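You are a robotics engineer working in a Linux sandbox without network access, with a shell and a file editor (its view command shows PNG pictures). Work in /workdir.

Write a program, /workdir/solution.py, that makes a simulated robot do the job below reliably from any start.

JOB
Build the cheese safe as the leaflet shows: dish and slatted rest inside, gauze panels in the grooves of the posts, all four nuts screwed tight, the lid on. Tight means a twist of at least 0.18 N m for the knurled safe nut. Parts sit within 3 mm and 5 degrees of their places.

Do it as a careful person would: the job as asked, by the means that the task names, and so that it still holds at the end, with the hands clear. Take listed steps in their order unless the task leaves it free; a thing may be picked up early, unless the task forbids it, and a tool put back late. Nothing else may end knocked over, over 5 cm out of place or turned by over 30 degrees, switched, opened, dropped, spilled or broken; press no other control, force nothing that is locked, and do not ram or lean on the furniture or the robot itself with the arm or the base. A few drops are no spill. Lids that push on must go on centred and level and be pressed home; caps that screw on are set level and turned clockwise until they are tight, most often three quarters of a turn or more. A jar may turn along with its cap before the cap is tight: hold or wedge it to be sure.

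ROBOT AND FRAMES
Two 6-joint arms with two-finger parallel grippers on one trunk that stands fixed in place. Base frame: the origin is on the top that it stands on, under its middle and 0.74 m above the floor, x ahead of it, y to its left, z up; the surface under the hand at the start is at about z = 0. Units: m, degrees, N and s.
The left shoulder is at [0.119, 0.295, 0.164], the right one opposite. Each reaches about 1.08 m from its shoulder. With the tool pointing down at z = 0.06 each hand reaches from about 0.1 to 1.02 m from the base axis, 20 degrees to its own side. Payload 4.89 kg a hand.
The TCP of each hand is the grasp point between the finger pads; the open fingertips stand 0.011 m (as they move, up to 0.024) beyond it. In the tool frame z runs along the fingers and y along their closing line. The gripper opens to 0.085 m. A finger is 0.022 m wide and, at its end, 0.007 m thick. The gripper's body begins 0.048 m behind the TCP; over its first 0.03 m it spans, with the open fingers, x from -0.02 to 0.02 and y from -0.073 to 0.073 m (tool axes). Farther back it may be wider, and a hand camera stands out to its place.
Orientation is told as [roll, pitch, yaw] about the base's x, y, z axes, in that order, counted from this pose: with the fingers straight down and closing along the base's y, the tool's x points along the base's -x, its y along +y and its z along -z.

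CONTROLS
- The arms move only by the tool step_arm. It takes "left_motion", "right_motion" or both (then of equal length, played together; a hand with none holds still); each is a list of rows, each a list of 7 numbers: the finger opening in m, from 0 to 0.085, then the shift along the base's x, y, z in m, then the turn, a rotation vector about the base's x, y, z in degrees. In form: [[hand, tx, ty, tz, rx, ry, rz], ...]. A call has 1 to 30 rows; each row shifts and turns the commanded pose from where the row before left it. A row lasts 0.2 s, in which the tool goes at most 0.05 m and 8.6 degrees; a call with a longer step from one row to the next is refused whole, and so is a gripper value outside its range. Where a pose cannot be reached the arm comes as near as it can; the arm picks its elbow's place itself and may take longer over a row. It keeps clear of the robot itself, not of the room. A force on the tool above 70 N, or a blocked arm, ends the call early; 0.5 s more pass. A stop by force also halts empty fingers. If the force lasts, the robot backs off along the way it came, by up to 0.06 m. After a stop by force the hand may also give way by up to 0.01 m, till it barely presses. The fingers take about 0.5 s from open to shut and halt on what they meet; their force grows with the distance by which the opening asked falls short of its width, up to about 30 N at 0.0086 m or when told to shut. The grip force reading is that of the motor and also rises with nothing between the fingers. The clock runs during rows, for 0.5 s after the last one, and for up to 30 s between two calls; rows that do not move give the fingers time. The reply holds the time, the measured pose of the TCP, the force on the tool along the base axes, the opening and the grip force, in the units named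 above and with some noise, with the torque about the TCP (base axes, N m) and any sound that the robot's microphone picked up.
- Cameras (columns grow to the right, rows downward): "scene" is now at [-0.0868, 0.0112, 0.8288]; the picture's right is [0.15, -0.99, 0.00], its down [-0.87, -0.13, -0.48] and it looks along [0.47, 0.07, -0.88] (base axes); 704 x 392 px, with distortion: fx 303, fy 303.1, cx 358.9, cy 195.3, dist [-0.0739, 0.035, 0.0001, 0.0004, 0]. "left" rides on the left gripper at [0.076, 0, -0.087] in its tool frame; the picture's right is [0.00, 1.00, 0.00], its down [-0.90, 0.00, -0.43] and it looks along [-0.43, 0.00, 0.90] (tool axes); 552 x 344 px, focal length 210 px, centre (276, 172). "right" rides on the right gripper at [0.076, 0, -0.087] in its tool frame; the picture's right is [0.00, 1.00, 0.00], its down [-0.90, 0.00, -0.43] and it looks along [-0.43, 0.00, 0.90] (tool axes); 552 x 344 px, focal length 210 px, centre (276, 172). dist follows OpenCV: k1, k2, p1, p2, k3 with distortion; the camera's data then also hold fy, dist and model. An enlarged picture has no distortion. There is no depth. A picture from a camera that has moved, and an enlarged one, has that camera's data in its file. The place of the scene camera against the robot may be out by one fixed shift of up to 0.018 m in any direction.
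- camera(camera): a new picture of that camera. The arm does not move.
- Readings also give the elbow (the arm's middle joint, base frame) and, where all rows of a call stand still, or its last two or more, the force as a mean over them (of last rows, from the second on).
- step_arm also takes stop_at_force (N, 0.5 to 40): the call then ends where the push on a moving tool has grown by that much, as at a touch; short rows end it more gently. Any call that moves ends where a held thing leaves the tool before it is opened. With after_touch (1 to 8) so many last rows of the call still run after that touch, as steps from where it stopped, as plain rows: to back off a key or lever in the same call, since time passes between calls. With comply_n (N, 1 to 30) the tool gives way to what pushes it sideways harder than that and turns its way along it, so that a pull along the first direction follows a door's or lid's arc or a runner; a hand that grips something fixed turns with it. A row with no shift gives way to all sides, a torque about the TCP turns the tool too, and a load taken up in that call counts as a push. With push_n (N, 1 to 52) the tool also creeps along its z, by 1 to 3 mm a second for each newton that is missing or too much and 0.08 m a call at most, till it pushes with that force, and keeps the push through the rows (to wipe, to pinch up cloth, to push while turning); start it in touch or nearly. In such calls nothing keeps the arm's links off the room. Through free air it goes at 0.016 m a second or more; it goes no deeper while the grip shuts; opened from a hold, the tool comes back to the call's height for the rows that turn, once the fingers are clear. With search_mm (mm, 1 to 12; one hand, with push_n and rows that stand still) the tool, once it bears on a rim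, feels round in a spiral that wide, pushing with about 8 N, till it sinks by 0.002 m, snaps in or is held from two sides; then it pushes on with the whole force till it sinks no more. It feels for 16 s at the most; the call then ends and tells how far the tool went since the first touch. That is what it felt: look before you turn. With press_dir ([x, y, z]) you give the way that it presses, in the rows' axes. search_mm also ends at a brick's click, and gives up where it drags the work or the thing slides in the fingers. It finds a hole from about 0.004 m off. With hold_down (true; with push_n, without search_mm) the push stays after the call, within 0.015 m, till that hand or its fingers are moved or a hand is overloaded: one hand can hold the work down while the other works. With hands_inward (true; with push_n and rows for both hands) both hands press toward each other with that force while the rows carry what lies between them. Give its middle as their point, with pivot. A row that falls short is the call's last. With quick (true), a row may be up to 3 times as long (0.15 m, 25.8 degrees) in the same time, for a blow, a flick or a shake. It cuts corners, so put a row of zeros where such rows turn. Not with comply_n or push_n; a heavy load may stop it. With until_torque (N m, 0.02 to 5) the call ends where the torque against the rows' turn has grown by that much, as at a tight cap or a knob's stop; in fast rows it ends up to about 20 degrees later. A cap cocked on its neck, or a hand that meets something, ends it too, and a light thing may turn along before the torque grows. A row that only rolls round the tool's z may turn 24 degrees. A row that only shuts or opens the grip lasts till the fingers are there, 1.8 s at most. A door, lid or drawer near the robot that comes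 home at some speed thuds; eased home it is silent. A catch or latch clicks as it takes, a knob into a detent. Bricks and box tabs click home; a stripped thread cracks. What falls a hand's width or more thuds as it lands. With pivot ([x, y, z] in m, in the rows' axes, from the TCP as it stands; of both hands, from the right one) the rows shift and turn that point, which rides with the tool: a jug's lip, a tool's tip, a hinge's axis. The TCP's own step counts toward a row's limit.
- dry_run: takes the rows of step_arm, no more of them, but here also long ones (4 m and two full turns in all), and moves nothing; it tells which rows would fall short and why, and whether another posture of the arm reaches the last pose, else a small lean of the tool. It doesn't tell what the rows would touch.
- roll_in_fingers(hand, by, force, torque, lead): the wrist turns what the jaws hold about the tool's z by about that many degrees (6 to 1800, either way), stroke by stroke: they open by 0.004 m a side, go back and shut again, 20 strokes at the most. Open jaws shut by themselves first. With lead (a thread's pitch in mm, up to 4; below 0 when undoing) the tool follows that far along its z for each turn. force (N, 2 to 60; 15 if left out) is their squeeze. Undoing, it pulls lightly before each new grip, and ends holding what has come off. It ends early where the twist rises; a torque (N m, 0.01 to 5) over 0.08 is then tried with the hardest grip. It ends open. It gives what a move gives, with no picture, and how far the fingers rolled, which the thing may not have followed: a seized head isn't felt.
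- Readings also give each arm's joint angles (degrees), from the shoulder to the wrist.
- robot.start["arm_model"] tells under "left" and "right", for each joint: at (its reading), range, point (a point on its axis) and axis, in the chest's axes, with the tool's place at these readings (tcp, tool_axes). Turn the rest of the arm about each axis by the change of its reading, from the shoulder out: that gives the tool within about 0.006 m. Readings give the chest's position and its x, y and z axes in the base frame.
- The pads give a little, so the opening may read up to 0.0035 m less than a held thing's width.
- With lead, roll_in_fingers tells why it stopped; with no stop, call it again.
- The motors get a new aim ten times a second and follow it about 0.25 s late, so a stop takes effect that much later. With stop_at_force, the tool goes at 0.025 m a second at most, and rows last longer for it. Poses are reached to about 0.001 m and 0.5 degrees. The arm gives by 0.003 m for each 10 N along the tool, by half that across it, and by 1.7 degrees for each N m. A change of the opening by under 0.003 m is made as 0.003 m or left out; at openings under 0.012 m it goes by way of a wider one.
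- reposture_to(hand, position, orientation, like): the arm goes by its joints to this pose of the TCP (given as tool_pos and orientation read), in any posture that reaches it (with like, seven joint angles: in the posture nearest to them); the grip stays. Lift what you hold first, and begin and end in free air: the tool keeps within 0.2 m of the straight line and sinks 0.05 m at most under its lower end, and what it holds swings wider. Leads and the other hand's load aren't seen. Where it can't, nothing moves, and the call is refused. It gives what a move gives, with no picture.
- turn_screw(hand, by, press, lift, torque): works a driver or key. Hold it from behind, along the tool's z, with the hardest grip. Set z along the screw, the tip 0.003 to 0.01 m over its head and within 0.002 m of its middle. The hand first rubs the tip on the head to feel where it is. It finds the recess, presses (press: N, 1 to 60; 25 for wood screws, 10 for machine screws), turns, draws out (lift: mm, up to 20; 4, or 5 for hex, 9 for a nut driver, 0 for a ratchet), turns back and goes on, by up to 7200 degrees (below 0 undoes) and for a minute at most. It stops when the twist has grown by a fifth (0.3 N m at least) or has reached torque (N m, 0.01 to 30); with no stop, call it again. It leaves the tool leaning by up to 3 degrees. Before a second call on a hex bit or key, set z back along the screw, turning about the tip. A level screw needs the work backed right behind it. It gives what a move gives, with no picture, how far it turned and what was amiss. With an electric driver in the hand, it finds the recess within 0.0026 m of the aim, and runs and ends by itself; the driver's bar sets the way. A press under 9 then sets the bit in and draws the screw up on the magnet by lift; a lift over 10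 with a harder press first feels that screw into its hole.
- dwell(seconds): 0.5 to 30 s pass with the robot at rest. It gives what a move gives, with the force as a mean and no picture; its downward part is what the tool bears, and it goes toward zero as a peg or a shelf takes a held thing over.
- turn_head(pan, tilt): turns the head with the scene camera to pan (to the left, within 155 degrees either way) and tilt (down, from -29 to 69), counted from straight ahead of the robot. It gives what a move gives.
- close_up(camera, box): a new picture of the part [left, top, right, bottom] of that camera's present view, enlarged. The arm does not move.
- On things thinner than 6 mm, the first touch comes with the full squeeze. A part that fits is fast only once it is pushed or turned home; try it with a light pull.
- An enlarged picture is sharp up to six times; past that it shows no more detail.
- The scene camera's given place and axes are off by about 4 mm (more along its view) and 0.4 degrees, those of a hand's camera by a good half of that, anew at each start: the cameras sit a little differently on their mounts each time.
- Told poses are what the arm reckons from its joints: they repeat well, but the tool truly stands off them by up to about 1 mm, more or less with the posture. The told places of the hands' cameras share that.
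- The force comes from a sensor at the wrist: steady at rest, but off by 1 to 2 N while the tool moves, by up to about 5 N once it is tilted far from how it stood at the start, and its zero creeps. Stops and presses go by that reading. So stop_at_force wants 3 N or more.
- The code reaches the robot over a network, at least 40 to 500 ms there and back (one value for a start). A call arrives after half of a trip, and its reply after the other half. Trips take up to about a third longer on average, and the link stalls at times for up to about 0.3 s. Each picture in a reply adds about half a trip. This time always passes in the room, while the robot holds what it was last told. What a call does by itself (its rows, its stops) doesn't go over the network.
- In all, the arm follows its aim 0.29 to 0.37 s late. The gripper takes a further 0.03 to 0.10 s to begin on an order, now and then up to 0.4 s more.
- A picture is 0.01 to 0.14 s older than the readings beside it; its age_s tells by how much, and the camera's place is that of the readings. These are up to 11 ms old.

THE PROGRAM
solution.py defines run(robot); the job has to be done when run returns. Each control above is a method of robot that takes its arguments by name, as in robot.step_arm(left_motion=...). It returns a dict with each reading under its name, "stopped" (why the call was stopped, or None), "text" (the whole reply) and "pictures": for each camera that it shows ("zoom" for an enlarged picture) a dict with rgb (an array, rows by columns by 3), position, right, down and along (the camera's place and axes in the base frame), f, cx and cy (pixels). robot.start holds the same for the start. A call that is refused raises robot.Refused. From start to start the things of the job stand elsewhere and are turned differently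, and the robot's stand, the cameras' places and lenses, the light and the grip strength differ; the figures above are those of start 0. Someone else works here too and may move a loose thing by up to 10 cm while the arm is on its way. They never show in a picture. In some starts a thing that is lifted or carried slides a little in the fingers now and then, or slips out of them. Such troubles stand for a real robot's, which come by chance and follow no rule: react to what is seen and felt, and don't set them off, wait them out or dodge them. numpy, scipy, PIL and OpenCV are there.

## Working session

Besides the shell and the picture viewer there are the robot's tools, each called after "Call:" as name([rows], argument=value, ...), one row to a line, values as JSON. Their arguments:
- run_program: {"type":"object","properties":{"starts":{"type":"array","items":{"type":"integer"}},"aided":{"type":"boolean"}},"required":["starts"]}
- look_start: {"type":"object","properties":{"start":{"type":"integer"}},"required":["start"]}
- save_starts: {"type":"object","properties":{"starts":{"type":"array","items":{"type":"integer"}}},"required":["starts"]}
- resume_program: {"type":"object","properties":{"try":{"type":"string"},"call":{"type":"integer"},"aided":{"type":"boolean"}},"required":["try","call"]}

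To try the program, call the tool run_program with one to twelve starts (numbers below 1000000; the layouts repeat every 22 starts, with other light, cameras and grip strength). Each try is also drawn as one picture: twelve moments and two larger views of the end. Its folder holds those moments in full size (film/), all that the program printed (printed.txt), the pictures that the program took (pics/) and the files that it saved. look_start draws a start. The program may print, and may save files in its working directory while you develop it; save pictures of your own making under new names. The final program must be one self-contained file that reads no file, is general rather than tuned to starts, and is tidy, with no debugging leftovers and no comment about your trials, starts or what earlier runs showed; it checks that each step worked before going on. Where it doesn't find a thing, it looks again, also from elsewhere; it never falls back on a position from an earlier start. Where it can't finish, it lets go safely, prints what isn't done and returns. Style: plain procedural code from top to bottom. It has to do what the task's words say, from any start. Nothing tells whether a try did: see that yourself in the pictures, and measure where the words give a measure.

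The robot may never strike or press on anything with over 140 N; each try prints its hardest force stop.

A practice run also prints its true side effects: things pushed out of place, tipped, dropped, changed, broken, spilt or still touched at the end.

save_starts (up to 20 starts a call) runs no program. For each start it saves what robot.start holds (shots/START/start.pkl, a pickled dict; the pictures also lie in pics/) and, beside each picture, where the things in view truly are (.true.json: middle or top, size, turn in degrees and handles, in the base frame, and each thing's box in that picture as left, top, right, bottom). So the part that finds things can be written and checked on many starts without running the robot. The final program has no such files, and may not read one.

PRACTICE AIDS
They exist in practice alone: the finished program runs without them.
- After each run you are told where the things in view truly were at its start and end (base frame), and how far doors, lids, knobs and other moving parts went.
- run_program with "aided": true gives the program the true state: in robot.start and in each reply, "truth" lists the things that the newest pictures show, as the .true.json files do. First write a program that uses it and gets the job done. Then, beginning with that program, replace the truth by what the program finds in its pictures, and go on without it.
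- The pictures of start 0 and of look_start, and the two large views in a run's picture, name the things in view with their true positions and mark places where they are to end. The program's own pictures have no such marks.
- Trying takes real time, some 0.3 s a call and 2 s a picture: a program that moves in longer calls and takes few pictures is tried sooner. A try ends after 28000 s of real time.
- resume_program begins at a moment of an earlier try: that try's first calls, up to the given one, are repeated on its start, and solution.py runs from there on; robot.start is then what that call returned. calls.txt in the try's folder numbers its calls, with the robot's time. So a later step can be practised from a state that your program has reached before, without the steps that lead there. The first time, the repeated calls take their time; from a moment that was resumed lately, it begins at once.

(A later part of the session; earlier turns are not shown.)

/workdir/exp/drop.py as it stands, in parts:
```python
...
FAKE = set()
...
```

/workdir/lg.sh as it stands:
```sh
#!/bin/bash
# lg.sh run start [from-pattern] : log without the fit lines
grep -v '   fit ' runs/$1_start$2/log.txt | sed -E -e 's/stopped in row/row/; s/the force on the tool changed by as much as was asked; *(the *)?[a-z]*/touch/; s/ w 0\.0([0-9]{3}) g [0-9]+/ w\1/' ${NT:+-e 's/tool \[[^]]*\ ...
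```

Call:
run_program(starts=[242,243,244,245,246,247,248,249,250,251,252,253], aided=true)

```text
start 242: the program ran to its end; ended at 617 s after 257 calls; force stops 0; side effects: none; picture: runs/037_start242/film.png
truly, at the start (base frame, m): cheese safe base middle [0.189, 0.101, 0.08], turned -86.0 degrees; grooved safe post middle [0.225, 0.484, 0.066], turned 90.0 degrees; grooved safe post middle [0.225, 0.418, 0.066], turned 90.0 degrees; grooved safe post middle [0.225, 0.352, 0.066], turned 90.0 degrees; grooved safe post middle [0.225, 0.286, 0.066], turned 90.0 degrees; long gauze panel middle [0.375, 0.385, 0.063], turned -90.0 degrees; long gauze panel middle [0.44, 0.385, 0.063], turned -90.0 degrees; short gauze panel middle [0.305, 0.454, 0.063], turned -90.0 degrees; short gauze panel middle [0.305, 0.316, 0.063], turned -90.0 degrees; little vinegar dish middle [0.581, 0.27, 0.015], turned -147.0 degrees; slatted cheese rest middle [0.567, 0.452, 0.03], turned -89.0 degrees; safe top frame middle [0.386, -0.285, 0.024], turned -90.0 degrees; cheese safe lid middle [0.242, -0.233, 0.03], turned -90.0 degrees; knurled safe nut middle [0.149, -0.229, 0.009], turned 124.0 degrees; knurled safe nut middle [0.205, -0.401, 0.017], turned 96.0 degrees; knurled safe nut middle [0.271, -0.347, 0.017], turned -90.0 degrees
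truly, at the end (base frame, m): cheese safe base middle [0.41, 0.05, 0.08], turned -90.0 degrees; grooved safe post middle [0.225, 0.484, 0.066], turned 90.0 degrees; grooved safe post middle [0.225, 0.418, 0.066], turned 90.0 degrees; grooved safe post middle [0.225, 0.352, 0.066], turned 90.0 degrees; grooved safe post middle [0.225, 0.286, 0.066], turned 90.0 degrees; long gauze panel middle [0.181, 0.051, 0.055], turned 135.0 degrees; long gauze panel middle [0.44, 0.385, 0.063], turned -90.0 degrees; short gauze panel middle [0.305, 0.454, 0.063], turned -90.0 degrees; short gauze panel middle [0.305, 0.316, 0.063], turned -90.0 degrees; little vinegar dish middle [0.205, 0.143, 0.01], turned -157.0 degrees; slatted cheese rest middle [0.567, 0.452, 0.03], turned -89.0 degrees; safe top frame middle [0.384, -0.286, 0.024], turned -90.0 degrees; cheese safe lid middle [0.241, -0.232, 0.03], turned -90.0 degrees; knurled safe nut middle [0.149, -0.229, 0.009], turned 124.0 degrees; knurled safe nut middle [0.205, -0.401, 0.017], turned 93.0 degrees; knurled safe nut middle [0.271, -0.347, 0.017], turned -90.0 degrees

start 243: the program ran to its end; ended at 551 s after 298 calls; force stops 0; side effects: kid tee is still touched; picture: runs/037_start243/film.png
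truly, at the start (base frame, m): cheese safe base middle [0.186, 0.068, 0.08], turned -67.0 degrees; grooved safe post middle [0.225, 0.484, 0.066], turned 90.0 degrees; grooved safe post middle [0.225, 0.418, 0.066], turned 90.0 degrees; grooved safe post middle [0.225, 0.352, 0.066], turned 90.0 degrees; grooved safe post middle [0.225, 0.286, 0.066], turned 90.0 degrees; long gauze panel middle [0.375, 0.385, 0.063], turned -90.0 degrees; long gauze panel middle [0.44, 0.385, 0.063], turned -90.0 degrees; short gauze panel middle [0.305, 0.454, 0.063], turned -90.0 degrees; short gauze panel middle [0.305, 0.316, 0.063], turned -90.0 degrees; little vinegar dish middle [0.551, 0.24, 0.014], turned 110.0 degrees; slatted cheese rest middle [0.602, 0.5, 0.026], turned 86.0 degrees; safe top frame middle [0.386, -0.285, 0.024], turned -90.0 degrees; cheese safe lid middle [0.242, -0.233, 0.03], turned -90.0 degrees; knurled safe nut middle [0.215, -0.399, 0.017], turned -90.0 degrees; knurled safe nut middle [0.271, -0.347, 0.017], turned -90.0 degrees; knurled safe nut middle [0.26, -0.416, 0.017], turned 38.0 degrees
truly, at the end (base frame, m): cheese safe base middle [0.409, 0.049, 0.08], turned -90.0 degrees; grooved safe post middle [0.225, 0.484, 0.066], turned 90.0 degrees; grooved safe post middle [0.225, 0.418, 0.066], turned 90.0 degrees; grooved safe post middle [0.225, 0.352, 0.066], turned 90.0 degrees; grooved safe post middle [0.225, 0.286, 0.066], turned 90.0 degrees; long gauze panel middle [0.407, 0.385, 0.06], turned -90.0 degrees; long gauze panel middle [0.354, 0.054, 0.076], turned -92.0 degrees; short gauze panel middle [0.305, 0.454, 0.063], turned -90.0 degrees; short gauze panel middle [0.305, 0.316, 0.063], turned -90.0 degrees; little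 vinegar dish middle [0.178, 0.21, 0.01], turned 105.0 degrees; slatted cheese rest middle [0.602, 0.5, 0.026], turned 86.0 degrees; safe top frame middle [0.384, -0.285, 0.024], turned -90.0 degrees; cheese safe lid middle [0.242, -0.232, 0.03], turned -90.0 degrees; knurled safe nut middle [0.096, -0.29, 0.009], turned -128.0 degrees; knurled safe nut middle [0.215, -0.399, 0.017], turned -90.0 degrees; knurled safe nut middle [0.271, -0.347, 0.017], turned -90.0 degrees

start 244: the program ran to its end; ended at 654 s after 333 calls; force stops 0; side effects: none; picture: runs/037_start244/film.png
truly, at the start (base frame, m): cheese safe base middle [0.21, 0.177, 0.08], turned -27.0 degrees; grooved safe post middle [0.225, 0.584, 0.066], turned 90.0 degrees; grooved safe post middle [0.225, 0.518, 0.066], turned 90.0 degrees; long gauze panel middle [0.375, 0.485, 0.063], turned -90.0 degrees; long gauze panel middle [0.44, 0.485, 0.063], turned -90.0 degrees; short gauze panel middle [0.305, 0.554, 0.063], turned -90.0 degrees; short gauze panel middle [0.305, 0.416, 0.063], turned -90.0 degrees; little vinegar dish middle [0.562, 0.373, 0.018], turned 34.0 degrees; slatted cheese rest middle [0.576, 0.61, 0.022], turned 140.0 degrees; safe top frame middle [0.386, -0.185, 0.024], turned -90.0 degrees; cheese safe lid middle [0.242, -0.133, 0.03], turned -90.0 degrees; knurled safe nut middle [0.146, -0.157, 0.009], turned -39.0 degrees; knurled safe nut middle [0.215, -0.299, 0.017], turned -90.0 degrees; knurled safe nut middle [0.271, -0.247, 0.017], turned -90.0 degrees; knurled safe nut middle [0.255, -0.331, 0.012], turned -58.0 degrees; cheese safe leaflet middle [0.581, -0.267, 0.133], turned -89.0 degrees
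truly, at the end (base frame, m): cheese safe base middle [0.409, 0.152, 0.08], turned -90.0 degrees; grooved safe post middle [0.225, 0.584, 0.066], turned 90.0 degrees; grooved safe post middle [0.225, 0.518, 0.066], turned 90.0 degrees; grooved safe post middle [0.225, 0.452, 0.066], turned 90.0 degrees; grooved safe post middle [0.225, 0.386, 0.066], turned 90.0 degrees; long gauze panel middle [0.369, 0.492, 0.029], turned -90.0 degrees; long gauze panel middle [0.394, 0.484, 0.023], turned -90.0 degrees; short gauze panel middle [0.305, 0.554, 0.063], turned -90.0 degrees; short gauze panel middle [0.305, 0.416, 0.063], turned -90.0 degrees; little vinegar dish middle [0.562, 0.373, 0.018], turned 34.0 degrees; slatted cheese rest middle [0.576, 0.61, 0.022], turned 140.0 degrees; safe top frame middle [0.384, -0.185, 0.024], turned -90.0 degrees; cheese safe lid middle [0.242, -0.133, 0.03], turned -90.0 degrees; knurled safe nut middle [0.146, -0.157, 0.009], turned -39.0 degrees; knurled safe nut middle [0.215, -0.299, 0.017], turned -90.0 degrees; knurled safe nut middle [0.271, -0.247, 0.017], turned -90.0 degrees

start 245: the program ran to its end; ended at 397 s after 205 calls; force stops 0; side effects: none; picture: runs/037_start245/film.png
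truly, at the start (base frame, m): cheese safe base middle [0.201, 0.06, 0.08], turned 99.0 degrees; grooved safe post middle [0.275, 0.418, 0.066], turned 90.0 degrees; grooved safe post middle [0.275, 0.352, 0.066], turned 90.0 degrees; grooved safe post middle [0.275, 0.286, 0.066], turned 90.0 degrees; long gauze panel middle [0.425, 0.385, 0.063], turned -90.0 degrees; long gauze panel middle [0.49, 0.385, 0.063], turned -90.0 degrees; short gauze panel middle [0.355, 0.454, 0.063], turned -90.0 degrees; short gauze panel middle [0.355, 0.316, 0.063], turned -90.0 degrees; little vinegar dish middle [0.635, 0.269, 0.018], turned -9.0 degrees; slatted cheese rest middle [0.65, 0.484, 0.026], turned -117.0 degrees; safe top frame middle [0.436, -0.285, 0.024], turned -90.0 degrees; cheese safe lid middle [0.292, -0.233, 0.03], turned -90.0 degrees; knurled safe nut middle [0.265, -0.399, 0.017], turned -90.0 degrees; knurled safe nut middle [0.321, -0.347, 0.017], turned -90.0 degrees; knurled safe nut middle [0.321, -0.399, 0.017], turned -90.0 degrees; cheese safe leaflet middle [0.63, -0.326, 0.133], turned -89.0 degrees
truly, at the end (base frame, m): cheese safe base middle [0.409, 0.05, 0.08], turned 90.0 degrees; grooved safe post middle [0.275, 0.484, 0.066], turned 90.0 degrees; grooved safe post middle [0.275, 0.418, 0.066], turned 90.0 degrees; grooved safe post middle [0.275, 0.352, 0.066], turned 90.0 degrees; grooved safe post middle [0.275, 0.286, 0.066], turned 90.0 degrees; long gauze panel middle [0.425, 0.385, 0.063], turned -90.0 degrees; long gauze panel middle [0.49, 0.385, 0.063], turned -90.0 degrees; short gauze panel middle [0.355, 0.454, 0.063], turned -90.0 degrees; short gauze panel middle [0.355, 0.316, 0.063], turned -90.0 degrees;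 little vinegar dish middle [0.635, 0.269, 0.018], turned -9.0 degrees; slatted cheese rest middle [0.65, 0.484, 0.026], turned -117.0 degrees; safe top frame middle [0.434, -0.286, 0.024], turned -90.0 degrees; cheese safe lid middle [0.294, -0.23, 0.03], turned -90.0 degrees; knurled safe nut middle [0.099, -0.274, 0.009], turned -4.0 degrees; knurled safe nut middle [0.264, -0.399, 0.017], turned -93.0 degrees; knurled safe nut middle [0.336, -0.393, 0.017], turned -89.0 degrees

start 246: the program ran to its end; ended at 1937 s after 1901 calls; force stops 0; side effects: cs shelf is still touched; picture: runs/037_start246/film.png
truly, at the start (base frame, m): cheese safe base middle [0.196, 0.146, 0.08], turned 82.0 degrees; grooved safe post middle [0.275, 0.534, 0.066], turned 90.0 degrees; grooved safe post middle [0.275, 0.468, 0.066], turned 90.0 degrees; grooved safe post middle [0.275, 0.402, 0.066], turned 90.0 degrees; grooved safe post middle [0.275, 0.336, 0.066], turned 90.0 degrees; long gauze panel middle [0.425, 0.435, 0.063], turned -90.0 degrees; long gauze panel middle [0.49, 0.435, 0.063], turned -90.0 degrees; short gauze panel middle [0.355, 0.504, 0.063], turned -90.0 degrees; short gauze panel middle [0.355, 0.366, 0.063], turned -90.0 degrees; little vinegar dish middle [0.618, 0.343, 0.018], turned 3.0 degrees; slatted cheese rest middle [0.632, 0.477, 0.03], turned 117.0 degrees; safe top frame middle [0.436, -0.235, 0.024], turned -90.0 degrees; cheese safe lid middle [0.292, -0.183, 0.03], turned -90.0 degrees; knurled safe nut middle [0.265, -0.349, 0.017], turned -90.0 degrees; knurled safe nut middle [0.419, -0.089, 0.01], turned 127.0 degrees; knurled safe nut middle [0.309, -0.379, 0.012], turned 11.0 degrees
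truly, at the end (base frame, m): cheese safe base middle [0.394, 0.248, 0.08], turned 59.0 degrees; grooved safe post middle [0.267, 0.623, 0.067], turned 95.0 degrees; grooved safe post middle [0.273, 0.557, 0.067], turned 95.0 degrees; grooved safe post middle [0.279, 0.491, 0.067], turned 95.0 degrees; grooved safe post middle [0.285, 0.426, 0.067], turned 95.0 degrees; long gauze panel middle [0.421, 0.525, 0.063], turned -85.0 degrees; long gauze panel middle [0.494, 0.533, 0.063], turned -85.0 degrees; short gauze panel middle [0.356, 0.589, 0.063], turned -85.0 degrees; short gauze panel middle [0.368, 0.452, 0.063], turned -85.0 degrees; little vinegar dish middle [0.618, 0.343, 0.018], turned 3.0 degrees; slatted cheese rest middle [0.489, 0.319, 0.345], turned 67.0 degrees; safe top frame middle [0.436, -0.235, 0.024], turned -90.0 degrees; cheese safe lid middle [0.292, -0.183, 0.03], turned -90.0 degrees; knurled safe nut middle [0.072, -0.177, 0.009], turned 142.0 degrees; knurled safe nut middle [0.265, -0.349, 0.017], turned -90.0 degrees; knurled safe nut middle [0.419, -0.089, 0.01], turned 127.0 degrees

start 247: the program ran to its end; ended at 664 s after 278 calls; force stops 0; side effects: none; picture: runs/037_start247/film.png
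truly, at the start (base frame, m): cheese safe base middle [0.215, 0.055, 0.08], turned -102.0 degrees; grooved safe post middle [0.275, 0.434, 0.066], turned 90.0 degrees; grooved safe post middle [0.275, 0.368, 0.066], turned 90.0 degrees; grooved safe post middle [0.275, 0.302, 0.066], turned 90.0 degrees; grooved safe post middle [0.275, 0.236, 0.066], turned 90.0 degrees; long gauze panel middle [0.425, 0.335, 0.063], turned -90.0 degrees; long gauze panel middle [0.49, 0.335, 0.063], turned -90.0 degrees; short gauze panel middle [0.355, 0.404, 0.063], turned -90.0 degrees; short gauze panel middle [0.355, 0.266, 0.063], turned -90.0 degrees; little vinegar dish middle [0.636, 0.251, 0.018], turned -103.0 degrees; slatted cheese rest middle [0.626, 0.422, 0.03], turned 100.0 degrees; safe top frame middle [0.436, -0.335, 0.024], turned -90.0 degrees; cheese safe lid middle [0.292, -0.283, 0.03], turned -90.0 degrees; knurled safe nut middle [0.21, -0.43, 0.009], turned -160.0 degrees; knurled safe nut middle [0.277, -0.421, 0.017], turned 100.0 degrees; knurled safe nut middle [0.321, -0.397, 0.017], turned -90.0 degrees
truly, at the end (base frame, m): cheese safe base middle [0.41, -0.001, 0.08], turned -90.0 degrees; grooved safe post middle [0.275, 0.434, 0.066], turned 90.0 degrees; grooved safe post middle [0.275, 0.368, 0.066], turned 90.0 degrees; grooved safe post middle [0.275, 0.302, 0.066], turned 90.0 degrees; grooved safe post middle [0.275, 0.236, 0.066], turned 90.0 degrees; long gauze panel middle [0.425, 0.335, 0.063], turned -90.0 degrees; long gauze panel middle [0.49, 0.335, 0.063], turned -90.0 degrees; short gauze panel middle [0.355, 0.404, 0.063], turned -90.0 degrees; short gauze panel middle [0.355, 0.267, 0.063], turned -90.0 degrees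; little vinegar dish middle [0.117, -0.001, 0.01], turned -168.0 degrees; slatted cheese rest middle [0.626, 0.422, 0.03], turned 100.0 degrees; safe top frame middle [0.431, -0.235, 0.025], turned -72.0 degrees; cheese safe lid middle [0.18, -0.1, 0.022], turned 0.0 degrees; knurled safe nut middle [0.149, 0.032, 0.013], turned 42.0 degrees; knurled safe nut middle [0.277, -0.421, 0.017], turned 100.0 degrees; knurled safe nut middle [0.321, -0.397, 0.017], turned -90.0 degrees

start 248: the program ran to its end; ended at 657 s after 450 calls; force stops 0; side effects: none; picture: runs/037_start248/film.png
truly, at the start (base frame, m): cheese safe base middle [0.192, 0.049, 0.08], turned 93.0 degrees; grooved safe post middle [0.225, 0.484, 0.066], turned 90.0 degrees; grooved safe post middle [0.225, 0.418, 0.066], turned 90.0 degrees; grooved safe post middle [0.225, 0.352, 0.066], turned 90.0 degrees; grooved safe post middle [0.225, 0.286, 0.066], turned 90.0 degrees; long gauze panel middle [0.375, 0.385, 0.063], turned -90.0 degrees; long gauze panel middle [0.44, 0.385, 0.063], turned -90.0 degrees; short gauze panel middle [0.305, 0.454, 0.063], turned -90.0 degrees; short gauze panel middle [0.305, 0.316, 0.063], turned -90.0 degrees; little vinegar dish middle [0.542, 0.299, 0.018], turned 124.0 degrees; slatted cheese rest middle [0.595, 0.425, 0.03], turned 93.0 degrees; safe top frame middle [0.386, -0.285, 0.024], turned -90.0 degrees; cheese safe lid middle [0.242, -0.233, 0.03], turned -90.0 degrees; knurled safe nut middle [0.176, -0.392, 0.009], turned 153.0 degrees; knurled safe nut middle [0.271, -0.347, 0.017], turned -90.0 degrees; knurled safe nut middle [0.271, -0.399, 0.017], turned -90.0 degrees
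truly, at the end (base frame, m): cheese safe base middle [0.409, 0.051, 0.08], turned 90.0 degrees; grooved safe post middle [0.225, 0.484, 0.066], turned 90.0 degrees; grooved safe post middle [0.225, 0.418, 0.066], turned 90.0 degrees; grooved safe post middle [0.225, 0.352, 0.066], turned 90.0 degrees; grooved safe post middle [0.225, 0.286, 0.066], turned 90.0 degrees; long gauze panel middle [0.375, 0.385, 0.063], turned -90.0 degrees; long gauze panel middle [0.44, 0.385, 0.063], turned -90.0 degrees; short gauze panel middle [0.305, 0.454, 0.063], turned -90.0 degrees; short gauze panel middle [0.306, 0.319, 0.063], turned -90.0 degrees; little vinegar dish middle [0.542, 0.299, 0.018], turned 124.0 degrees; slatted cheese rest middle [0.595, 0.425, 0.03], turned 93.0 degrees; safe top frame middle [0.179, 0.049, 0.08], turned -135.0 degrees; cheese safe lid middle [0.242, -0.233, 0.03], turned -90.0 degrees; knurled safe nut middle [0.089, -0.274, 0.009], turned -4.0 degrees; knurled safe nut middle [0.176, -0.392, 0.009], turned 153.0 degrees; knurled safe nut middle [0.271, -0.347, 0.017], turned -90.0 degrees

start 249: the program ran to its end; ended at 604 s after 259 calls; force stops 0; side effects: none; picture: runs/037_start249/film.png
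truly, at the start (base frame, m): cheese safe base middle [0.2, 0.059, 0.08], turned -126.0 degrees; grooved safe post middle [0.275, 0.534, 0.066], turned 90.0 degrees; grooved safe post middle [0.275, 0.468, 0.066], turned 90.0 degrees; grooved safe post middle [0.275, 0.402, 0.066], turned 90.0 degrees; grooved safe post middle [0.275, 0.336, 0.066], turned 90.0 degrees; long gauze panel middle [0.425, 0.435, 0.063], turned -90.0 degrees; long gauze panel middle [0.49, 0.435, 0.063], turned -90.0 degrees; short gauze panel middle [0.355, 0.504, 0.063], turned -90.0 degrees; short gauze panel middle [0.355, 0.366, 0.063], turned -90.0 degrees; little vinegar dish middle [0.607, 0.298, 0.018], turned 68.0 degrees; slatted cheese rest middle [0.622, 0.446, 0.03], turned 93.0 degrees; safe top frame middle [0.436, -0.235, 0.024], turned -90.0 degrees; cheese safe lid middle [0.292, -0.183, 0.03], turned -90.0 degrees; knurled safe nut middle [0.246, -0.356, 0.017], turned 89.0 degrees; knurled safe nut middle [0.321, -0.297, 0.017], turned -90.0 degrees; knurled safe nut middle [0.321, -0.349, 0.017], turned -90.0 degrees
truly, at the end (base frame, m): cheese safe base middle [0.409, 0.099, 0.08], turned -90.0 degrees; grooved safe post middle [0.275, 0.534, 0.066], turned 90.0 degrees; grooved safe post middle [0.275, 0.468, 0.066], turned 90.0 degrees; grooved safe post middle [0.275, 0.402, 0.066], turned 90.0 degrees; grooved safe post middle [0.275, 0.336, 0.066], turned 90.0 degrees; long gauze panel middle [0.425, 0.435, 0.063], turned -90.0 degrees; long gauze panel middle [0.18, 0.098, 0.055], turned 135.0 degrees; short gauze panel middle [0.355, 0.504, 0.063], turned -90.0 degrees; short gauze panel middle [0.355, 0.366, 0.063], turned -90.0 degrees; little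 vinegar dish middle [0.607, 0.298, 0.018], turned 68.0 degrees; slatted cheese rest middle [0.622, 0.446, 0.03], turned 93.0 degrees; safe top frame middle [0.455, -0.112, 0.025], turned -90.0 degrees; cheese safe lid middle [0.289, -0.202, 0.034], turned -89.0 degrees; knurled safe nut middle [0.058, -0.264, 0.009], turned 73.0 degrees; knurled safe nut middle [0.268, 0.003, 0.009], turned 44.0 degrees; knurled safe nut middle [0.321, -0.296, 0.017], turned -90.0 degrees

start 250: the program ran to its end; ended at 598 s after 253 calls; force stops 0; side effects: none; picture: runs/037_start250/film.png
truly, at the start (base frame, m): cheese safe base middle [0.212, 0.044, 0.08], turned 88.0 degrees; grooved safe post middle [0.275, 0.484, 0.066], turned 90.0 degrees; grooved safe post middle [0.275, 0.418, 0.066], turned 90.0 degrees; grooved safe post middle [0.275, 0.352, 0.066], turned 90.0 degrees; grooved safe post middle [0.275, 0.286, 0.066], turned 90.0 degrees; long gauze panel middle [0.425, 0.385, 0.063], turned -90.0 degrees; long gauze panel middle [0.49, 0.385, 0.063], turned -90.0 degrees; short gauze panel middle [0.355, 0.454, 0.063], turned -90.0 degrees; short gauze panel middle [0.355, 0.316, 0.063], turned -90.0 degrees; little vinegar dish middle [0.581, 0.27, 0.018], turned 28.0 degrees; slatted cheese rest middle [0.624, 0.4, 0.03], turned 106.0 degrees; safe top frame middle [0.436, -0.285, 0.024], turned -90.0 degrees; cheese safe lid middle [0.292, -0.233, 0.03], turned -90.0 degrees; knurled safe nut middle [0.241, -0.394, 0.017], turned -30.0 degrees; knurled safe nut middle [0.321, -0.347, 0.017], turned -90.0 degrees; knurled safe nut middle [0.321, -0.399, 0.017], turned -90.0 degrees
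truly, at the end (base frame, m): cheese safe base middle [0.41, 0.05, 0.08], turned 90.0 degrees; grooved safe post middle [0.276, 0.484, 0.066], turned 90.0 degrees; grooved safe post middle [0.276, 0.418, 0.066], turned 90.0 degrees; grooved safe post middle [0.276, 0.352, 0.066], turned 90.0 degrees; grooved safe post middle [0.276, 0.286, 0.066], turned 90.0 degrees; long gauze panel middle [0.432, 0.385, 0.063], turned -90.0 degrees; long gauze panel middle [0.24, -0.05, 0.055], turned -45.0 degrees; short gauze panel middle [0.356, 0.454, 0.063], turned -90.0 degrees; short gauze panel middle [0.356, 0.316, 0.063], turned -90.0 degrees; little vinegar dish middle [0.587, 0.255, 0.018], turned 29.0 degrees; slatted cheese rest middle [0.626, 0.395, 0.03], turned 106.0 degrees; safe top frame middle [0.434, -0.285, 0.024], turned -90.0 degrees; cheese safe lid middle [0.292, -0.231, 0.03], turned -90.0 degrees; knurled safe nut middle [0.064, -0.219, 0.009], turned -147.0 degrees; knurled safe nut middle [0.153, 0.163, 0.009], turned 119.0 degrees; knurled safe nut middle [0.321, -0.347, 0.017], turned -90.0 degrees
solution.py:1577: UserWarning: Gimbal lock detected. Setting third angle to zero since it is not possible to uniquely determine all angles.
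  plan = plan_scoop(hand, name)

start 251: the program ran to its end; ended at 681 s after 420 calls; force stops 0; side effects: none; picture: runs/037_start251/film.png
truly, at the start (base frame, m): cheese safe base middle [0.201, 0.023, 0.08], turned 116.0 degrees; grooved safe post middle [0.275, 0.434, 0.066], turned 90.0 degrees; grooved safe post middle [0.275, 0.368, 0.066], turned 90.0 degrees; grooved safe post middle [0.275, 0.302, 0.066], turned 90.0 degrees; grooved safe post middle [0.275, 0.236, 0.066], turned 90.0 degrees; long gauze panel middle [0.425, 0.335, 0.063], turned -90.0 degrees; long gauze panel middle [0.49, 0.335, 0.063], turned -90.0 degrees; short gauze panel middle [0.355, 0.404, 0.063], turned -90.0 degrees; short gauze panel middle [0.355, 0.266, 0.063], turned -90.0 degrees; little vinegar dish middle [0.644, 0.26, 0.018], turned -96.0 degrees; slatted cheese rest middle [0.617, 0.424, 0.026], turned -65.0 degrees; safe top frame middle [0.436, -0.335, 0.024], turned -90.0 degrees; cheese safe lid middle [0.292, -0.283, 0.03], turned -90.0 degrees; knurled safe nut middle [0.06, -0.292, 0.009], turned 86.0 degrees; knurled safe nut middle [0.23, -0.46, 0.01], turned 58.0 degrees; knurled safe nut middle [0.321, -0.397, 0.017], turned -90.0 degrees
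truly, at the end (base frame, m): cheese safe base middle [0.409, -0.001, 0.08], turned 90.0 degrees; grooved safe post middle [0.275, 0.434, 0.066], turned 90.0 degrees; grooved safe post middle [0.275, 0.368, 0.066], turned 90.0 degrees; grooved safe post middle [0.275, 0.302, 0.066], turned 90.0 degrees; grooved safe post middle [0.274, 0.236, 0.066], turned 90.0 degrees; long gauze panel middle [0.42, 0.217, 0.016], turned -91.0 degrees; long gauze panel middle [0.42, 0.321, 0.026], turned -89.0 degrees; short gauze panel middle [0.355, 0.404, 0.063], turned -90.0 degrees; short gauze panel middle [0.354, 0.266, 0.063], turned -90.0 degrees; little vinegar dish middle [0.644, 0.26, 0.018], turned -96.0 degrees; slatted cheese rest middle [0.617, 0.424, 0.026], turned -65.0 degrees; safe top frame middle [0.427, -0.207, 0.027], turned -61.0 degrees; cheese safe lid middle [0.292, -0.283, 0.03], turned -90.0 degrees; knurled safe nut middle [0.06, -0.292, 0.009], turned 86.0 degrees; knurled safe nut middle [0.181, 0.002, 0.009], turned 108.0 degrees; knurled safe nut middle [0.321, -0.397, 0.017], turned -90.0 degrees

start 252: the program ran to its end; ended at 572 s after 270 calls; force stops 0; side effects: none; picture: runs/037_start252/film.png
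truly, at the start (base frame, m): cheese safe base middle [0.211, 0.13, 0.08], turned 81.0 degrees; grooved safe post middle [0.275, 0.584, 0.066], turned 90.0 degrees; grooved safe post middle [0.275, 0.518, 0.066], turned 90.0 degrees; grooved safe post middle [0.275, 0.452, 0.066], turned 90.0 degrees; grooved safe post middle [0.275, 0.386, 0.066], turned 90.0 degrees; long gauze panel middle [0.425, 0.485, 0.063], turned -90.0 degrees; long gauze panel middle [0.49, 0.485, 0.063], turned -90.0 degrees; short gauze panel middle [0.355, 0.554, 0.063], turned -90.0 degrees; short gauze panel middle [0.355, 0.416, 0.063], turned -90.0 degrees; little vinegar dish middle [0.596, 0.342, 0.014], turned 166.0 degrees; slatted cheese rest middle [0.638, 0.572, 0.026], turned 64.0 degrees; safe top frame middle [0.436, -0.185, 0.024], turned -90.0 degrees; cheese safe lid middle [0.292, -0.133, 0.03], turned -90.0 degrees; knurled safe nut middle [0.244, -0.313, 0.017], turned -121.0 degrees; knurled safe nut middle [0.313, -0.253, 0.017], turned 44.0 degrees; knurled safe nut middle [0.321, -0.299, 0.017], turned -90.0 degrees
truly, at the end (base frame, m): cheese safe base middle [0.409, 0.149, 0.08], turned 91.0 degrees; grooved safe post middle [0.275, 0.584, 0.066], turned 90.0 degrees; grooved safe post middle [0.275, 0.518, 0.066], turned 90.0 degrees; grooved safe post middle [0.275, 0.452, 0.066], turned 90.0 degrees; grooved safe post middle [0.276, 0.386, 0.066], turned 90.0 degrees; long gauze panel middle [0.389, 0.485, 0.057], turned -90.0 degrees; long gauze panel middle [0.487, 0.485, 0.063], turned -90.0 degrees; short gauze panel middle [0.349, 0.554, 0.063], turned -90.0 degrees; short gauze panel middle [0.35, 0.416, 0.063], turned -90.0 degrees; little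 vinegar dish middle [0.149, 0.083, 0.01], turned -151.0 degrees; slatted cheese rest middle [0.638, 0.572, 0.026], turned 64.0 degrees; safe top frame middle [0.239, 0.049, 0.113], turned 0.0 degrees; cheese safe lid middle [0.295, -0.133, 0.03], turned -90.0 degrees; knurled safe nut middle [0.15, -0.145, 0.009], turned 36.0 degrees; knurled safe nut middle [0.245, -0.314, 0.017], turned -123.0 degrees; knurled safe nut middle [0.313, -0.253, 0.017], turned 44.0 degrees

start 253: the program ran to its end; ended at 478 s after 200 calls; force stops 0; side effects: none; picture: runs/037_start253/film.png
truly, at the start (base frame, m): cheese safe base middle [0.194, -0.01, 0.08], turned -176.0 degrees; grooved safe post middle [0.225, 0.484, 0.066], turned 90.0 degrees; grooved safe post middle [0.225, 0.418, 0.066], turned 90.0 degrees; grooved safe post middle [0.225, 0.352, 0.066], turned 90.0 degrees; grooved safe post middle [0.225, 0.286, 0.066], turned 90.0 degrees; long gauze panel middle [0.375, 0.385, 0.063], turned -90.0 degrees; long gauze panel middle [0.44, 0.385, 0.063], turned -90.0 degrees; short gauze panel middle [0.305, 0.454, 0.063], turned -90.0 degrees; short gauze panel middle [0.305, 0.316, 0.063], turned -90.0 degrees; little vinegar dish middle [0.606, 0.246, 0.014], turned -132.0 degrees; slatted cheese rest middle [0.571, 0.403, 0.03], turned 100.0 degrees; safe top frame middle [0.386, -0.285, 0.024], turned -90.0 degrees; cheese safe lid middle [0.242, -0.233, 0.03], turned -90.0 degrees; knurled safe nut middle [0.401, -0.136, 0.009], turned 173.0 degrees; knurled safe nut middle [0.271, -0.347, 0.017], turned -90.0 degrees; knurled safe nut middle [0.271, -0.399, 0.017], turned -90.0 degrees
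truly, at the end (base frame, m): cheese safe base middle [0.409, 0.05, 0.08], turned -90.0 degrees; grooved safe post middle [0.224, 0.484, 0.066], turned 90.0 degrees; grooved safe post middle [0.224, 0.418, 0.066], turned 90.0 degrees; grooved safe post middle [0.224, 0.352, 0.066], turned 90.0 degrees; grooved safe post middle [0.224, 0.286, 0.066], turned 90.0 degrees; long gauze panel middle [0.374, 0.385, 0.063], turned -90.0 degrees; long gauze panel middle [0.24, 0.052, 0.055], turned 135.0 degrees; short gauze panel middle [0.304, 0.454, 0.063], turned -90.0 degrees; short gauze panel middle [0.304, 0.316, 0.063], turned -90.0 degrees; little vinegar dish middle [0.606, 0.246, 0.014], turned -132.0 degrees; slatted cheese rest middle [0.571, 0.403, 0.03], turned 100.0 degrees; safe top frame middle [0.385, -0.284, 0.024], turned -90.0 degrees; cheese safe lid middle [0.243, -0.228, 0.03], turned -90.0 degrees; knurled safe nut middle [0.092, -0.314, 0.009], turned 161.0 degrees; knurled safe nut middle [0.401, -0.136, 0.009], turned 173.0 degrees; knurled safe nut middle [0.271, -0.347, 0.017], turned -90.0 degrees
```

```bash
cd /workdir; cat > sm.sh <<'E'
#!/bin/bash
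r=$1; shift
for s in "$@"; do echo "=== $s"; NT=1 W=${W:-140} ./lg.sh $r $s ${P:-MODE} | grep -E 'MODE|DROPPED|LOCATED|LOST|STUCK|GAVE|FAKE|scoop|TROUBLE|Error|LEEWAY|NO FLIP|HARNESS|SLIP|HARD' | grep -v 'TROUBLE dropped' | head -${N:-24}; done
E
chmod +x sm.sh; ./sm.sh 037 242 243 244 245 246 247
```

```text
=== 242
 133.3 MODE flip nut
 186.3 HARNESS Traceback (most recent call last):
 201.9 MODE flip dish
 265.9 DROPPED flipped 115 dish [188.9 151.0 56.8 | 179.5 65.1 -0.4]
 313.7 LOCATED dish [0.205 0.142 0.01 ] tilt 0 TRUE [([0.205, 0.143, 0.01], -157.0, 0)]
 313.7 FAKE DONE dish
 313.7 MODE long
 339.1 DROPPED long 0 [371.3 383.7 68.8 | 1.9 -0.2 89.9]
 394.5 FAKE DONE long
 394.5 MODE frame
 419.9 DROPPED frame [385.6 -285.2 108.8 | 0.0 -0.0 89.9]
 436.8 FAKE DONE frame
 436.8 MODE lid
 463.6 DROPPED lid [240.7 -232.7 187.3 | -0.8 0.0 90.0]
 479.7 FAKE DONE lid
 479.7 MODE flip nut
 550.1 DROPPED flipped 105 nut 2 [231.7 -49.2 47.8 | -179.5 75.0 -179.8]
 580.8 LOCATED nut 2 [ 0.208 -0.045  0.012] tilt 50 TRUE [([0.149, -0.229, 0.009], 124.0, 0)]
 616.8 FAKE DONE nut
=== 243
 118.2 MODE flip nut
 147.5 HARNESS Traceback (most recent call last):
 147.5 MODE flip dish
 189.9 DROPPED flipped 122 dish [180.4 157.9 57.4 | -179.7 58.2 90.3]
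 215.3 LOCATED dish [0.178 0.209 0.01 ] tilt 0 TRUE [([0.178, 0.21, 0.01], 105.0, 0)]
 215.3 FAKE DONE dish
 215.3 MODE long
 239.8 DROPPED long 0 [370.1 384.3 50.1 | 2.8 0.1 89.9]
 334.9 STUCK long 0 [372.7 384.7 17.9 | -42.8 -0.1 -89.6]
 341.4 TROUBLE the long 1 is not where it was
 384.1 DROPPED long 1 [348.1 49.1 182.2 | 0.2 -0.1 90.1]
 419.4 LOCATED long 1 [0.354 0.055 0.076] tilt 3 TRUE [([0.353, 0.055, 0.076], -91.0, 3)]
 450.1 FAKE DONE long
 450.1 MODE frame
 475.9 DROPPED frame [385.6 -286.1 52.4 | -0.4 0.2 89.7]
 490.3 FAKE DONE frame
 490.3 MODE lid
 513.0 DROPPED lid [241.2 -233.7 187.4 | -0.8 0.3 90.0]
 526.5 FAKE DONE lid
 526.5 MODE flip nut
 550.5 HARNESS Traceback (most recent call last):
=== 244
 117.5 MODE flip nut
 164.0 DROPPED flipped 122 nut 1 [232.7 150.2 50.1 | 179.7 57.8 179.7]
 198.3 LOCATED nut 1 [0.265 0.102 0.009] tilt 0 TRUE [([0.146, -0.157, 0.009], -39.0, 0)]
 198.3 FAKE DONE nut
 198.3 MODE frame
 229.1 DROPPED frame [385.9 -184.7 113.8 | -0.0 -0.1 89.9]
 243.8 FAKE DONE frame
 243.8 MODE long
 271.5 DROPPED long 1 [440.1 486.0 152.2 | 0.5 -0.5 90.0]
 360.1 STUCK long 1 [442.2 485.6 17.8 | -42.5 -0.3 89.6]
 367.1 TROUBLE the long 0 is not where it was
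 407.1 DROPPED long 0 [376.2 486.9 128.1 | -7.8 -0.4 89.9]
 653.7 LOST long 0 [0.369 0.486 0.182] tilt -1 TRUE [([0.369, 0.492, 0.029], -90.0, 90)]
 653.7 GAVE UP long the long 0 was not found
=== 245
 121.8 MODE flip nut
 168.4 SLIP nut 2 F [-1.3, -0.4, -1.3] T [0.02, -0.01, -0.02] w000 row 9 (right hand): the held thing left the tool; None
 168.4 HARNESS Traceback (most recent call last):
 168.4 MODE flip dish
 211.1 STOP HARD row 12 (left hand): the arm was blocked (forearm on something outside); the commanded pose is now the measured one F [-1.7,
 214.1 HARNESS Traceback (most recent call last):
 214.1 MODE long
 229.9 DROPPED long 1 [492.8 385.1 48.1 | -1.3 0.1 89.8]
 273.1 FAKE DONE long
 273.1 MODE frame
 295.0 DROPPED frame [434.2 -286.1 87.8 | -0.3 0.0 89.7]
 309.4 FAKE DONE frame
 309.4 MODE lid
 333.1 DROPPED lid [305.1 -214.1 202.2 | -0.5 0.2 89.7]
 347.0 FAKE DONE lid
 347.0 MODE flip nut
 397.0 SLIP nut 0 F [-0.7, -1.3, -3.1] T [-0.21, -0.06, 0.12] w000 row 9 (right hand): the held thing left the tool; None
 397.0 HARNESS Traceback (most recent call last):
=== 246
 126.4 MODE flip nut
 173.5 DROPPED flipped 122 nut 2 [172.5 100.6 50.2 | -179.6 57.9 -179.9]
 204.5 LOCATED nut 2 [0.195 0.101 0.007] tilt 179 TRUE [([0.194, 0.1, 0.009], 67.0, 180)]
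 256.5 TROUBLE the fingers did not get hold of the nut 2
 371.3 TROUBLE the fingers did not get hold of the nut 2
 437.0 FAKE DONE nut
 437.0 MODE flip rest
 471.2 DROPPED flipped 122 rest [227.2 12.9 118.5 | -179.9 -58.1 -45.0]
1936.8 LOST safe [0.41  0.099 0.001] tilt -1 TRUE [([0.394, 0.248, 0.08], 59.0, 0)]
1936.8 HARNESS Traceback (most recent call last):
=== 247
 139.9 MODE flip nut
 196.6 SLIP nut 1 F [0.2, 1.4, -1.1] T [0.18, -0.02, -0.05] w000 row 1 (right hand): the held thing left the tool; None
 196.6 HARNESS Traceback (most recent call last):
 196.6 MODE flip dish
 260.7 DROPPED flipped 122 dish [172.5 -1.5 58.3 | -179.6 58.1 -179.7]
 291.2 LOCATED dish [ 0.123 -0.001  0.011] tilt 0 TRUE [([0.124, -0.001, 0.01], -177.0, 0)]
 291.2 FAKE DONE dish
 291.2 MODE short
 325.7 DROPPED short 2 [352.4 265.9 140.8 | 0.9 -0.2 89.5]
 379.7 FAKE DONE short
 379.7 MODE frame
 408.2 DROPPED frame [463.6 -224.9 176.8 | -0.2 0.1 135.0]
 437.9 LOCATED frame [ 0.427 -0.236  0.027] tilt 1 TRUE [([0.428, -0.235, 0.027], -73.0, 2)]
 437.9 FAKE DONE frame
 437.9 MODE lid
 465.2 DROPPED lid [290.9 -283.7 143.8 | -0.3 -0.1 89.6]
 517.2 FAKE DONE lid
 517.2 MODE flip nut
 572.3 DROPPED flipped 115 nut 3 [174.8 5.2 48.9 | 179.8 -64.9 -45.1]
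 607.9 LOCATED nut 3 [0.147 0.032 0.012] tilt 88 TRUE [([0.149, 0.032, 0.013], 42.0, 90)]
 663.0 FAKE DONE nut
```

```bash
cd /workdir && ./sm.sh 037 248 249 250 251 252 253
```

```text
=== 248
 126.4 MODE flip nut
 173.1 DROPPED flipped 122 nut 1 [173.4 50.3 50.5 | -179.9 -58.0 -0.0]
 259.6 LOCATED nut 1 [0.11  0.145 0.009] tilt 0 TRUE [([0.089, -0.274, 0.009], -4.0, 0)]
 259.6 FAKE DONE nut
 259.6 MODE frame
 292.7 DROPPED frame [425.5 -184.0 178.1 | -0.0 -0.1 90.2]
 317.9 LOCATED frame [ 0.412 -0.213  0.023] tilt 8 TRUE [([0.411, -0.213, 0.022], -88.0, 7)]
 350.8 FAKE DONE frame
 350.8 MODE short
 369.6 DROPPED short 2 [307.7 316.4 43.6 | -0.7 0.2 89.8]
 417.3 FAKE DONE short
 417.3 MODE frame
 461.4 STUCK frame [174.9 53.6 80.5 | 89.9 0.2 44.8]
 463.2 LEEWAY 0.004
 474.1 STUCK frame [174.9 53.6 80.5 | 89.9 0.2 44.8]
 475.9 LEEWAY 0.009
 486.7 STUCK frame [174.9 53.6 80.5 | 89.9 0.2 44.8]
 488.5 LEEWAY 0.009
 488.5 GAVE UP frame no hand can take the frame
 488.5 MODE lid
 539.9 STUCK lid [243.3 -233.2 8.7 | -0.2 0.9 90.2]
 541.6 LEEWAY 0.004
 596.6 STUCK lid [243.3 -233.2 8.7 | -0.2 0.9 90.2]
 598.3 LEEWAY 0.009
=== 249
 139.7 MODE flip nut
 198.3 DROPPED flipped 115 nut 0 [245.5 4.4 48.9 | 179.7 64.7 44.8]
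 233.0 LOCATED nut 0 [0.268 0.003 0.008] tilt 0 TRUE [([0.268, 0.003, 0.009], 44.0, 0)]
 233.0 FAKE DONE nut
 233.0 MODE frame
 261.2 DROPPED frame [455.4 -86.7 178.7 | -0.0 0.2 90.2]
 290.0 LOCATED frame [ 0.455 -0.113  0.026] tilt 0 TRUE [([0.456, -0.113, 0.025], -90.0, 1)]
 290.0 FAKE DONE frame
 290.0 MODE long
 321.2 DROPPED long 1 [486.1 435.5 55.7 | 0.5 -0.0 89.8]
 376.4 FAKE DONE long
 376.4 MODE frame
 402.6 DROPPED frame [455.5 -113.3 114.8 | -0.1 1.1 -90.1]
 418.0 FAKE DONE frame
 418.0 MODE lid
 444.8 DROPPED lid [291.1 -182.2 76.7 | -0.3 -0.0 90.2]
 461.8 FAKE DONE lid
 461.8 MODE flip nut
 519.2 DROPPED flipped 115 nut 1 [174.7 204.3 49.0 | 179.9 65.3 135.1]
 560.4 LOCATED nut 1 [0.171 0.199 0.013] tilt 91 TRUE [([0.171, 0.199, 0.013], 53.0, 90)]
 603.9 FAKE DONE nut
=== 250
 133.3 MODE flip nut
 187.9 HARNESS Traceback (most recent call last):
 207.5 MODE flip rest
 230.0 LEEWAY 0.004
 230.0 LEEWAY 0.009
 247.7 HARNESS Traceback (most recent call last):
 266.8 MODE long
 287.3 DROPPED long 1 [488.5 387.8 135.0 | 1.4 -0.3 90.2]
 337.3 scoop plan long 1 cost 2.48 [-97.9 0.0 70.8 | 180.0 -90.0 0.0] under [477.2 459.0 42.1 | -55.0 7.8 15.0] lift [ 0.024 -0.039  0.089]
 354.0 scooped F [0.3, 0.4, -2.3] T [-0.24, -0.05, -0.05] w300
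 416.4 FAKE DONE long
 416.4 MODE frame
 442.8 DROPPED frame [435.2 -284.0 112.9 | 0.2 -0.0 90.0]
 459.7 FAKE DONE frame
 459.7 MODE lid
 484.7 DROPPED lid [290.7 -230.2 163.2 | -0.3 0.0 90.0]
 500.5 FAKE DONE lid
 500.5 MODE flip nut
 558.9 DROPPED flipped 115 nut 1 [173.8 155.6 48.9 | -179.7 -65.0 -45.4]
 597.5 LOCATED nut 1 [0.153 0.163 0.008] tilt 0 TRUE [([0.153, 0.163, 0.009], 119.0, 0)]
 597.5 FAKE DONE nut
=== 251
 116.1 MODE flip nut
 164.2 STOP HARD row 30 (right hand): the arm was blocked (forearm on something outside); the commanded pose is now the measured one F [0.0,
 164.2 HARNESS Traceback (most recent call last):
 177.9 MODE frame
 201.5 DROPPED frame [463.8 -206.3 176.0 | 0.0 -0.1 142.9]
 225.8 LOCATED frame [ 0.426 -0.208  0.026] tilt 2 TRUE [([0.427, -0.207, 0.027], -61.0, 2)]
 225.8 FAKE DONE frame
 225.8 MODE long
 250.2 DROPPED long 1 [487.9 335.5 95.0 | 0.7 0.1 89.8]
 340.5 STUCK long 1 [491.3 335.2 19.1 | 42.4 -0.4 -89.5]
 346.8 TROUBLE the long 0 is not where it was
 384.2 DROPPED long 0 [435.7 225.2 181.5 | -4.8 0.1 89.6]
 408.4 LOCATED long 0 [0.445 0.231 0.018] tilt 90 TRUE [([0.445, 0.231, 0.018], -90.0, 90)]
 440.0 STUCK long 0 [390.0 231.1 17.7 | 89.7 -9.3 90.0]
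 442.9 LEEWAY 0.004
 469.4 STUCK long 1 [491.3 335.2 19.1 | 42.4 -0.4 -89.5]
 492.6 STUCK long 0 [390.0 231.1 17.7 | 89.7 -9.3 90.0]
 495.7 LEEWAY 0.009
 525.2 STUCK long 1 [491.3 335.2 19.1 | 42.4 -0.4 -89.5]
 543.0 scoop plan long 0 cost 2.27 [52.5 0.0 119.4 | 180.0 0.0 0.0] under [494.3 280.4 41.4 | -45.0 9.3 -90.0] lift [-0.044 -0.012  0.072]
 559.0 scooped F [-0.7, -0.2, -0.3] T [0.06, -0.05, -0.1] w300
 567.8 TROUBLE the fingers did not get hold of the long 0
 603.2 LOCATED long 0 [0.434 0.22  0.018] tilt 90 TRUE [([0.435, 0.22, 0.017], -92.0, 90)]
 628.1 scoop plan long 0 cost 2.76 [26.2 0.0 127.4 | 180.0 0.0 180.0] under [490.7 240.3 42.4 | 45.0 -9.1 87.7] lift [-0.044 -0.01   0.072]
=== 252
 124.7 MODE flip nut
 180.0 STOP HARD row 22 (right hand): the arm was blocked (forearm on something outside); the commanded pose is now the measured one F [-0.3
 180.0 HARNESS Traceback (most recent call last):
 195.4 MODE flip dish
 241.1 DROPPED flipped 122 dish [174.6 54.6 57.9 | -179.7 58.1 135.4]
 268.6 LOCATED dish [0.15  0.083 0.01 ] tilt 0 TRUE [([0.149, 0.083, 0.01], -151.0, 0)]
 268.6 FAKE DONE dish
 268.6 MODE long
 296.9 DROPPED long 0 [429.8 484.4 47.2 | -2.4 -0.0 90.1]
 391.7 STUCK long 0 [428.0 484.1 17.8 | 45.4 0.3 -90.1]
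 410.9 DROPPED long 1 [489.8 485.7 76.4 | -0.4 -0.0 90.1]
 459.4 FAKE DONE long
 459.4 MODE frame
 483.8 DROPPED frame [442.8 47.7 181.6 | -0.0 0.3 90.3]
 528.8 LOCATED frame [ 0.452 -0.013  0.095] tilt 47 TRUE [([0.451, -0.013, 0.095], -89.0, 47)]
 571.6 FAKE DONE frame
=== 253
 145.6 MODE flip nut
 197.3 HARNESS Traceback (most recent call last):
 197.3 MODE lid
 220.6 DROPPED lid [241.5 -231.3 183.5 | -0.7 -0.3 90.1]
 236.6 FAKE DONE lid
 236.6 MODE long
 266.4 DROPPED long 1 [437.2 382.9 74.9 | 0.8 0.2 89.9]
 322.4 FAKE DONE long
 322.4 MODE frame
 349.6 DROPPED frame [387.2 -283.9 161.6 | -0.0 -0.0 90.1]
 366.6 FAKE DONE frame
 366.6 MODE lid
 390.1 DROPPED lid [243.5 -230.5 53.8 | -0.7 0.0 90.1]
 406.6 FAKE DONE lid
 406.6 MODE flip nut
 459.8 HARNESS Traceback (most recent call last):
```

```bash
cd /workdir && for s in 242 243 245 250 251 252 253 247; do echo "=== $s"; grep -v '   fit ' runs/037_start$s/log.txt | awk '/MODE flip/{buf=""} {buf=buf"\n"$0} /^(Trouble|Missed|Stuck|[A-Za-z.]*Error|[a-z.]*(Trouble|Missed|Refused))/{print buf; buf=""}' | grep -v -E '^  +[A-Za-z^~]|^Trace|^$|option|kept|spots|HARNESS|inspected' | sed -E 's/ F \[.*//' | cut -c1-210 | tail -12; done
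```

```text
=== 242
=== 243
=== 245
=== 250
=== 251
=== 252
=== 253
=== 247
```

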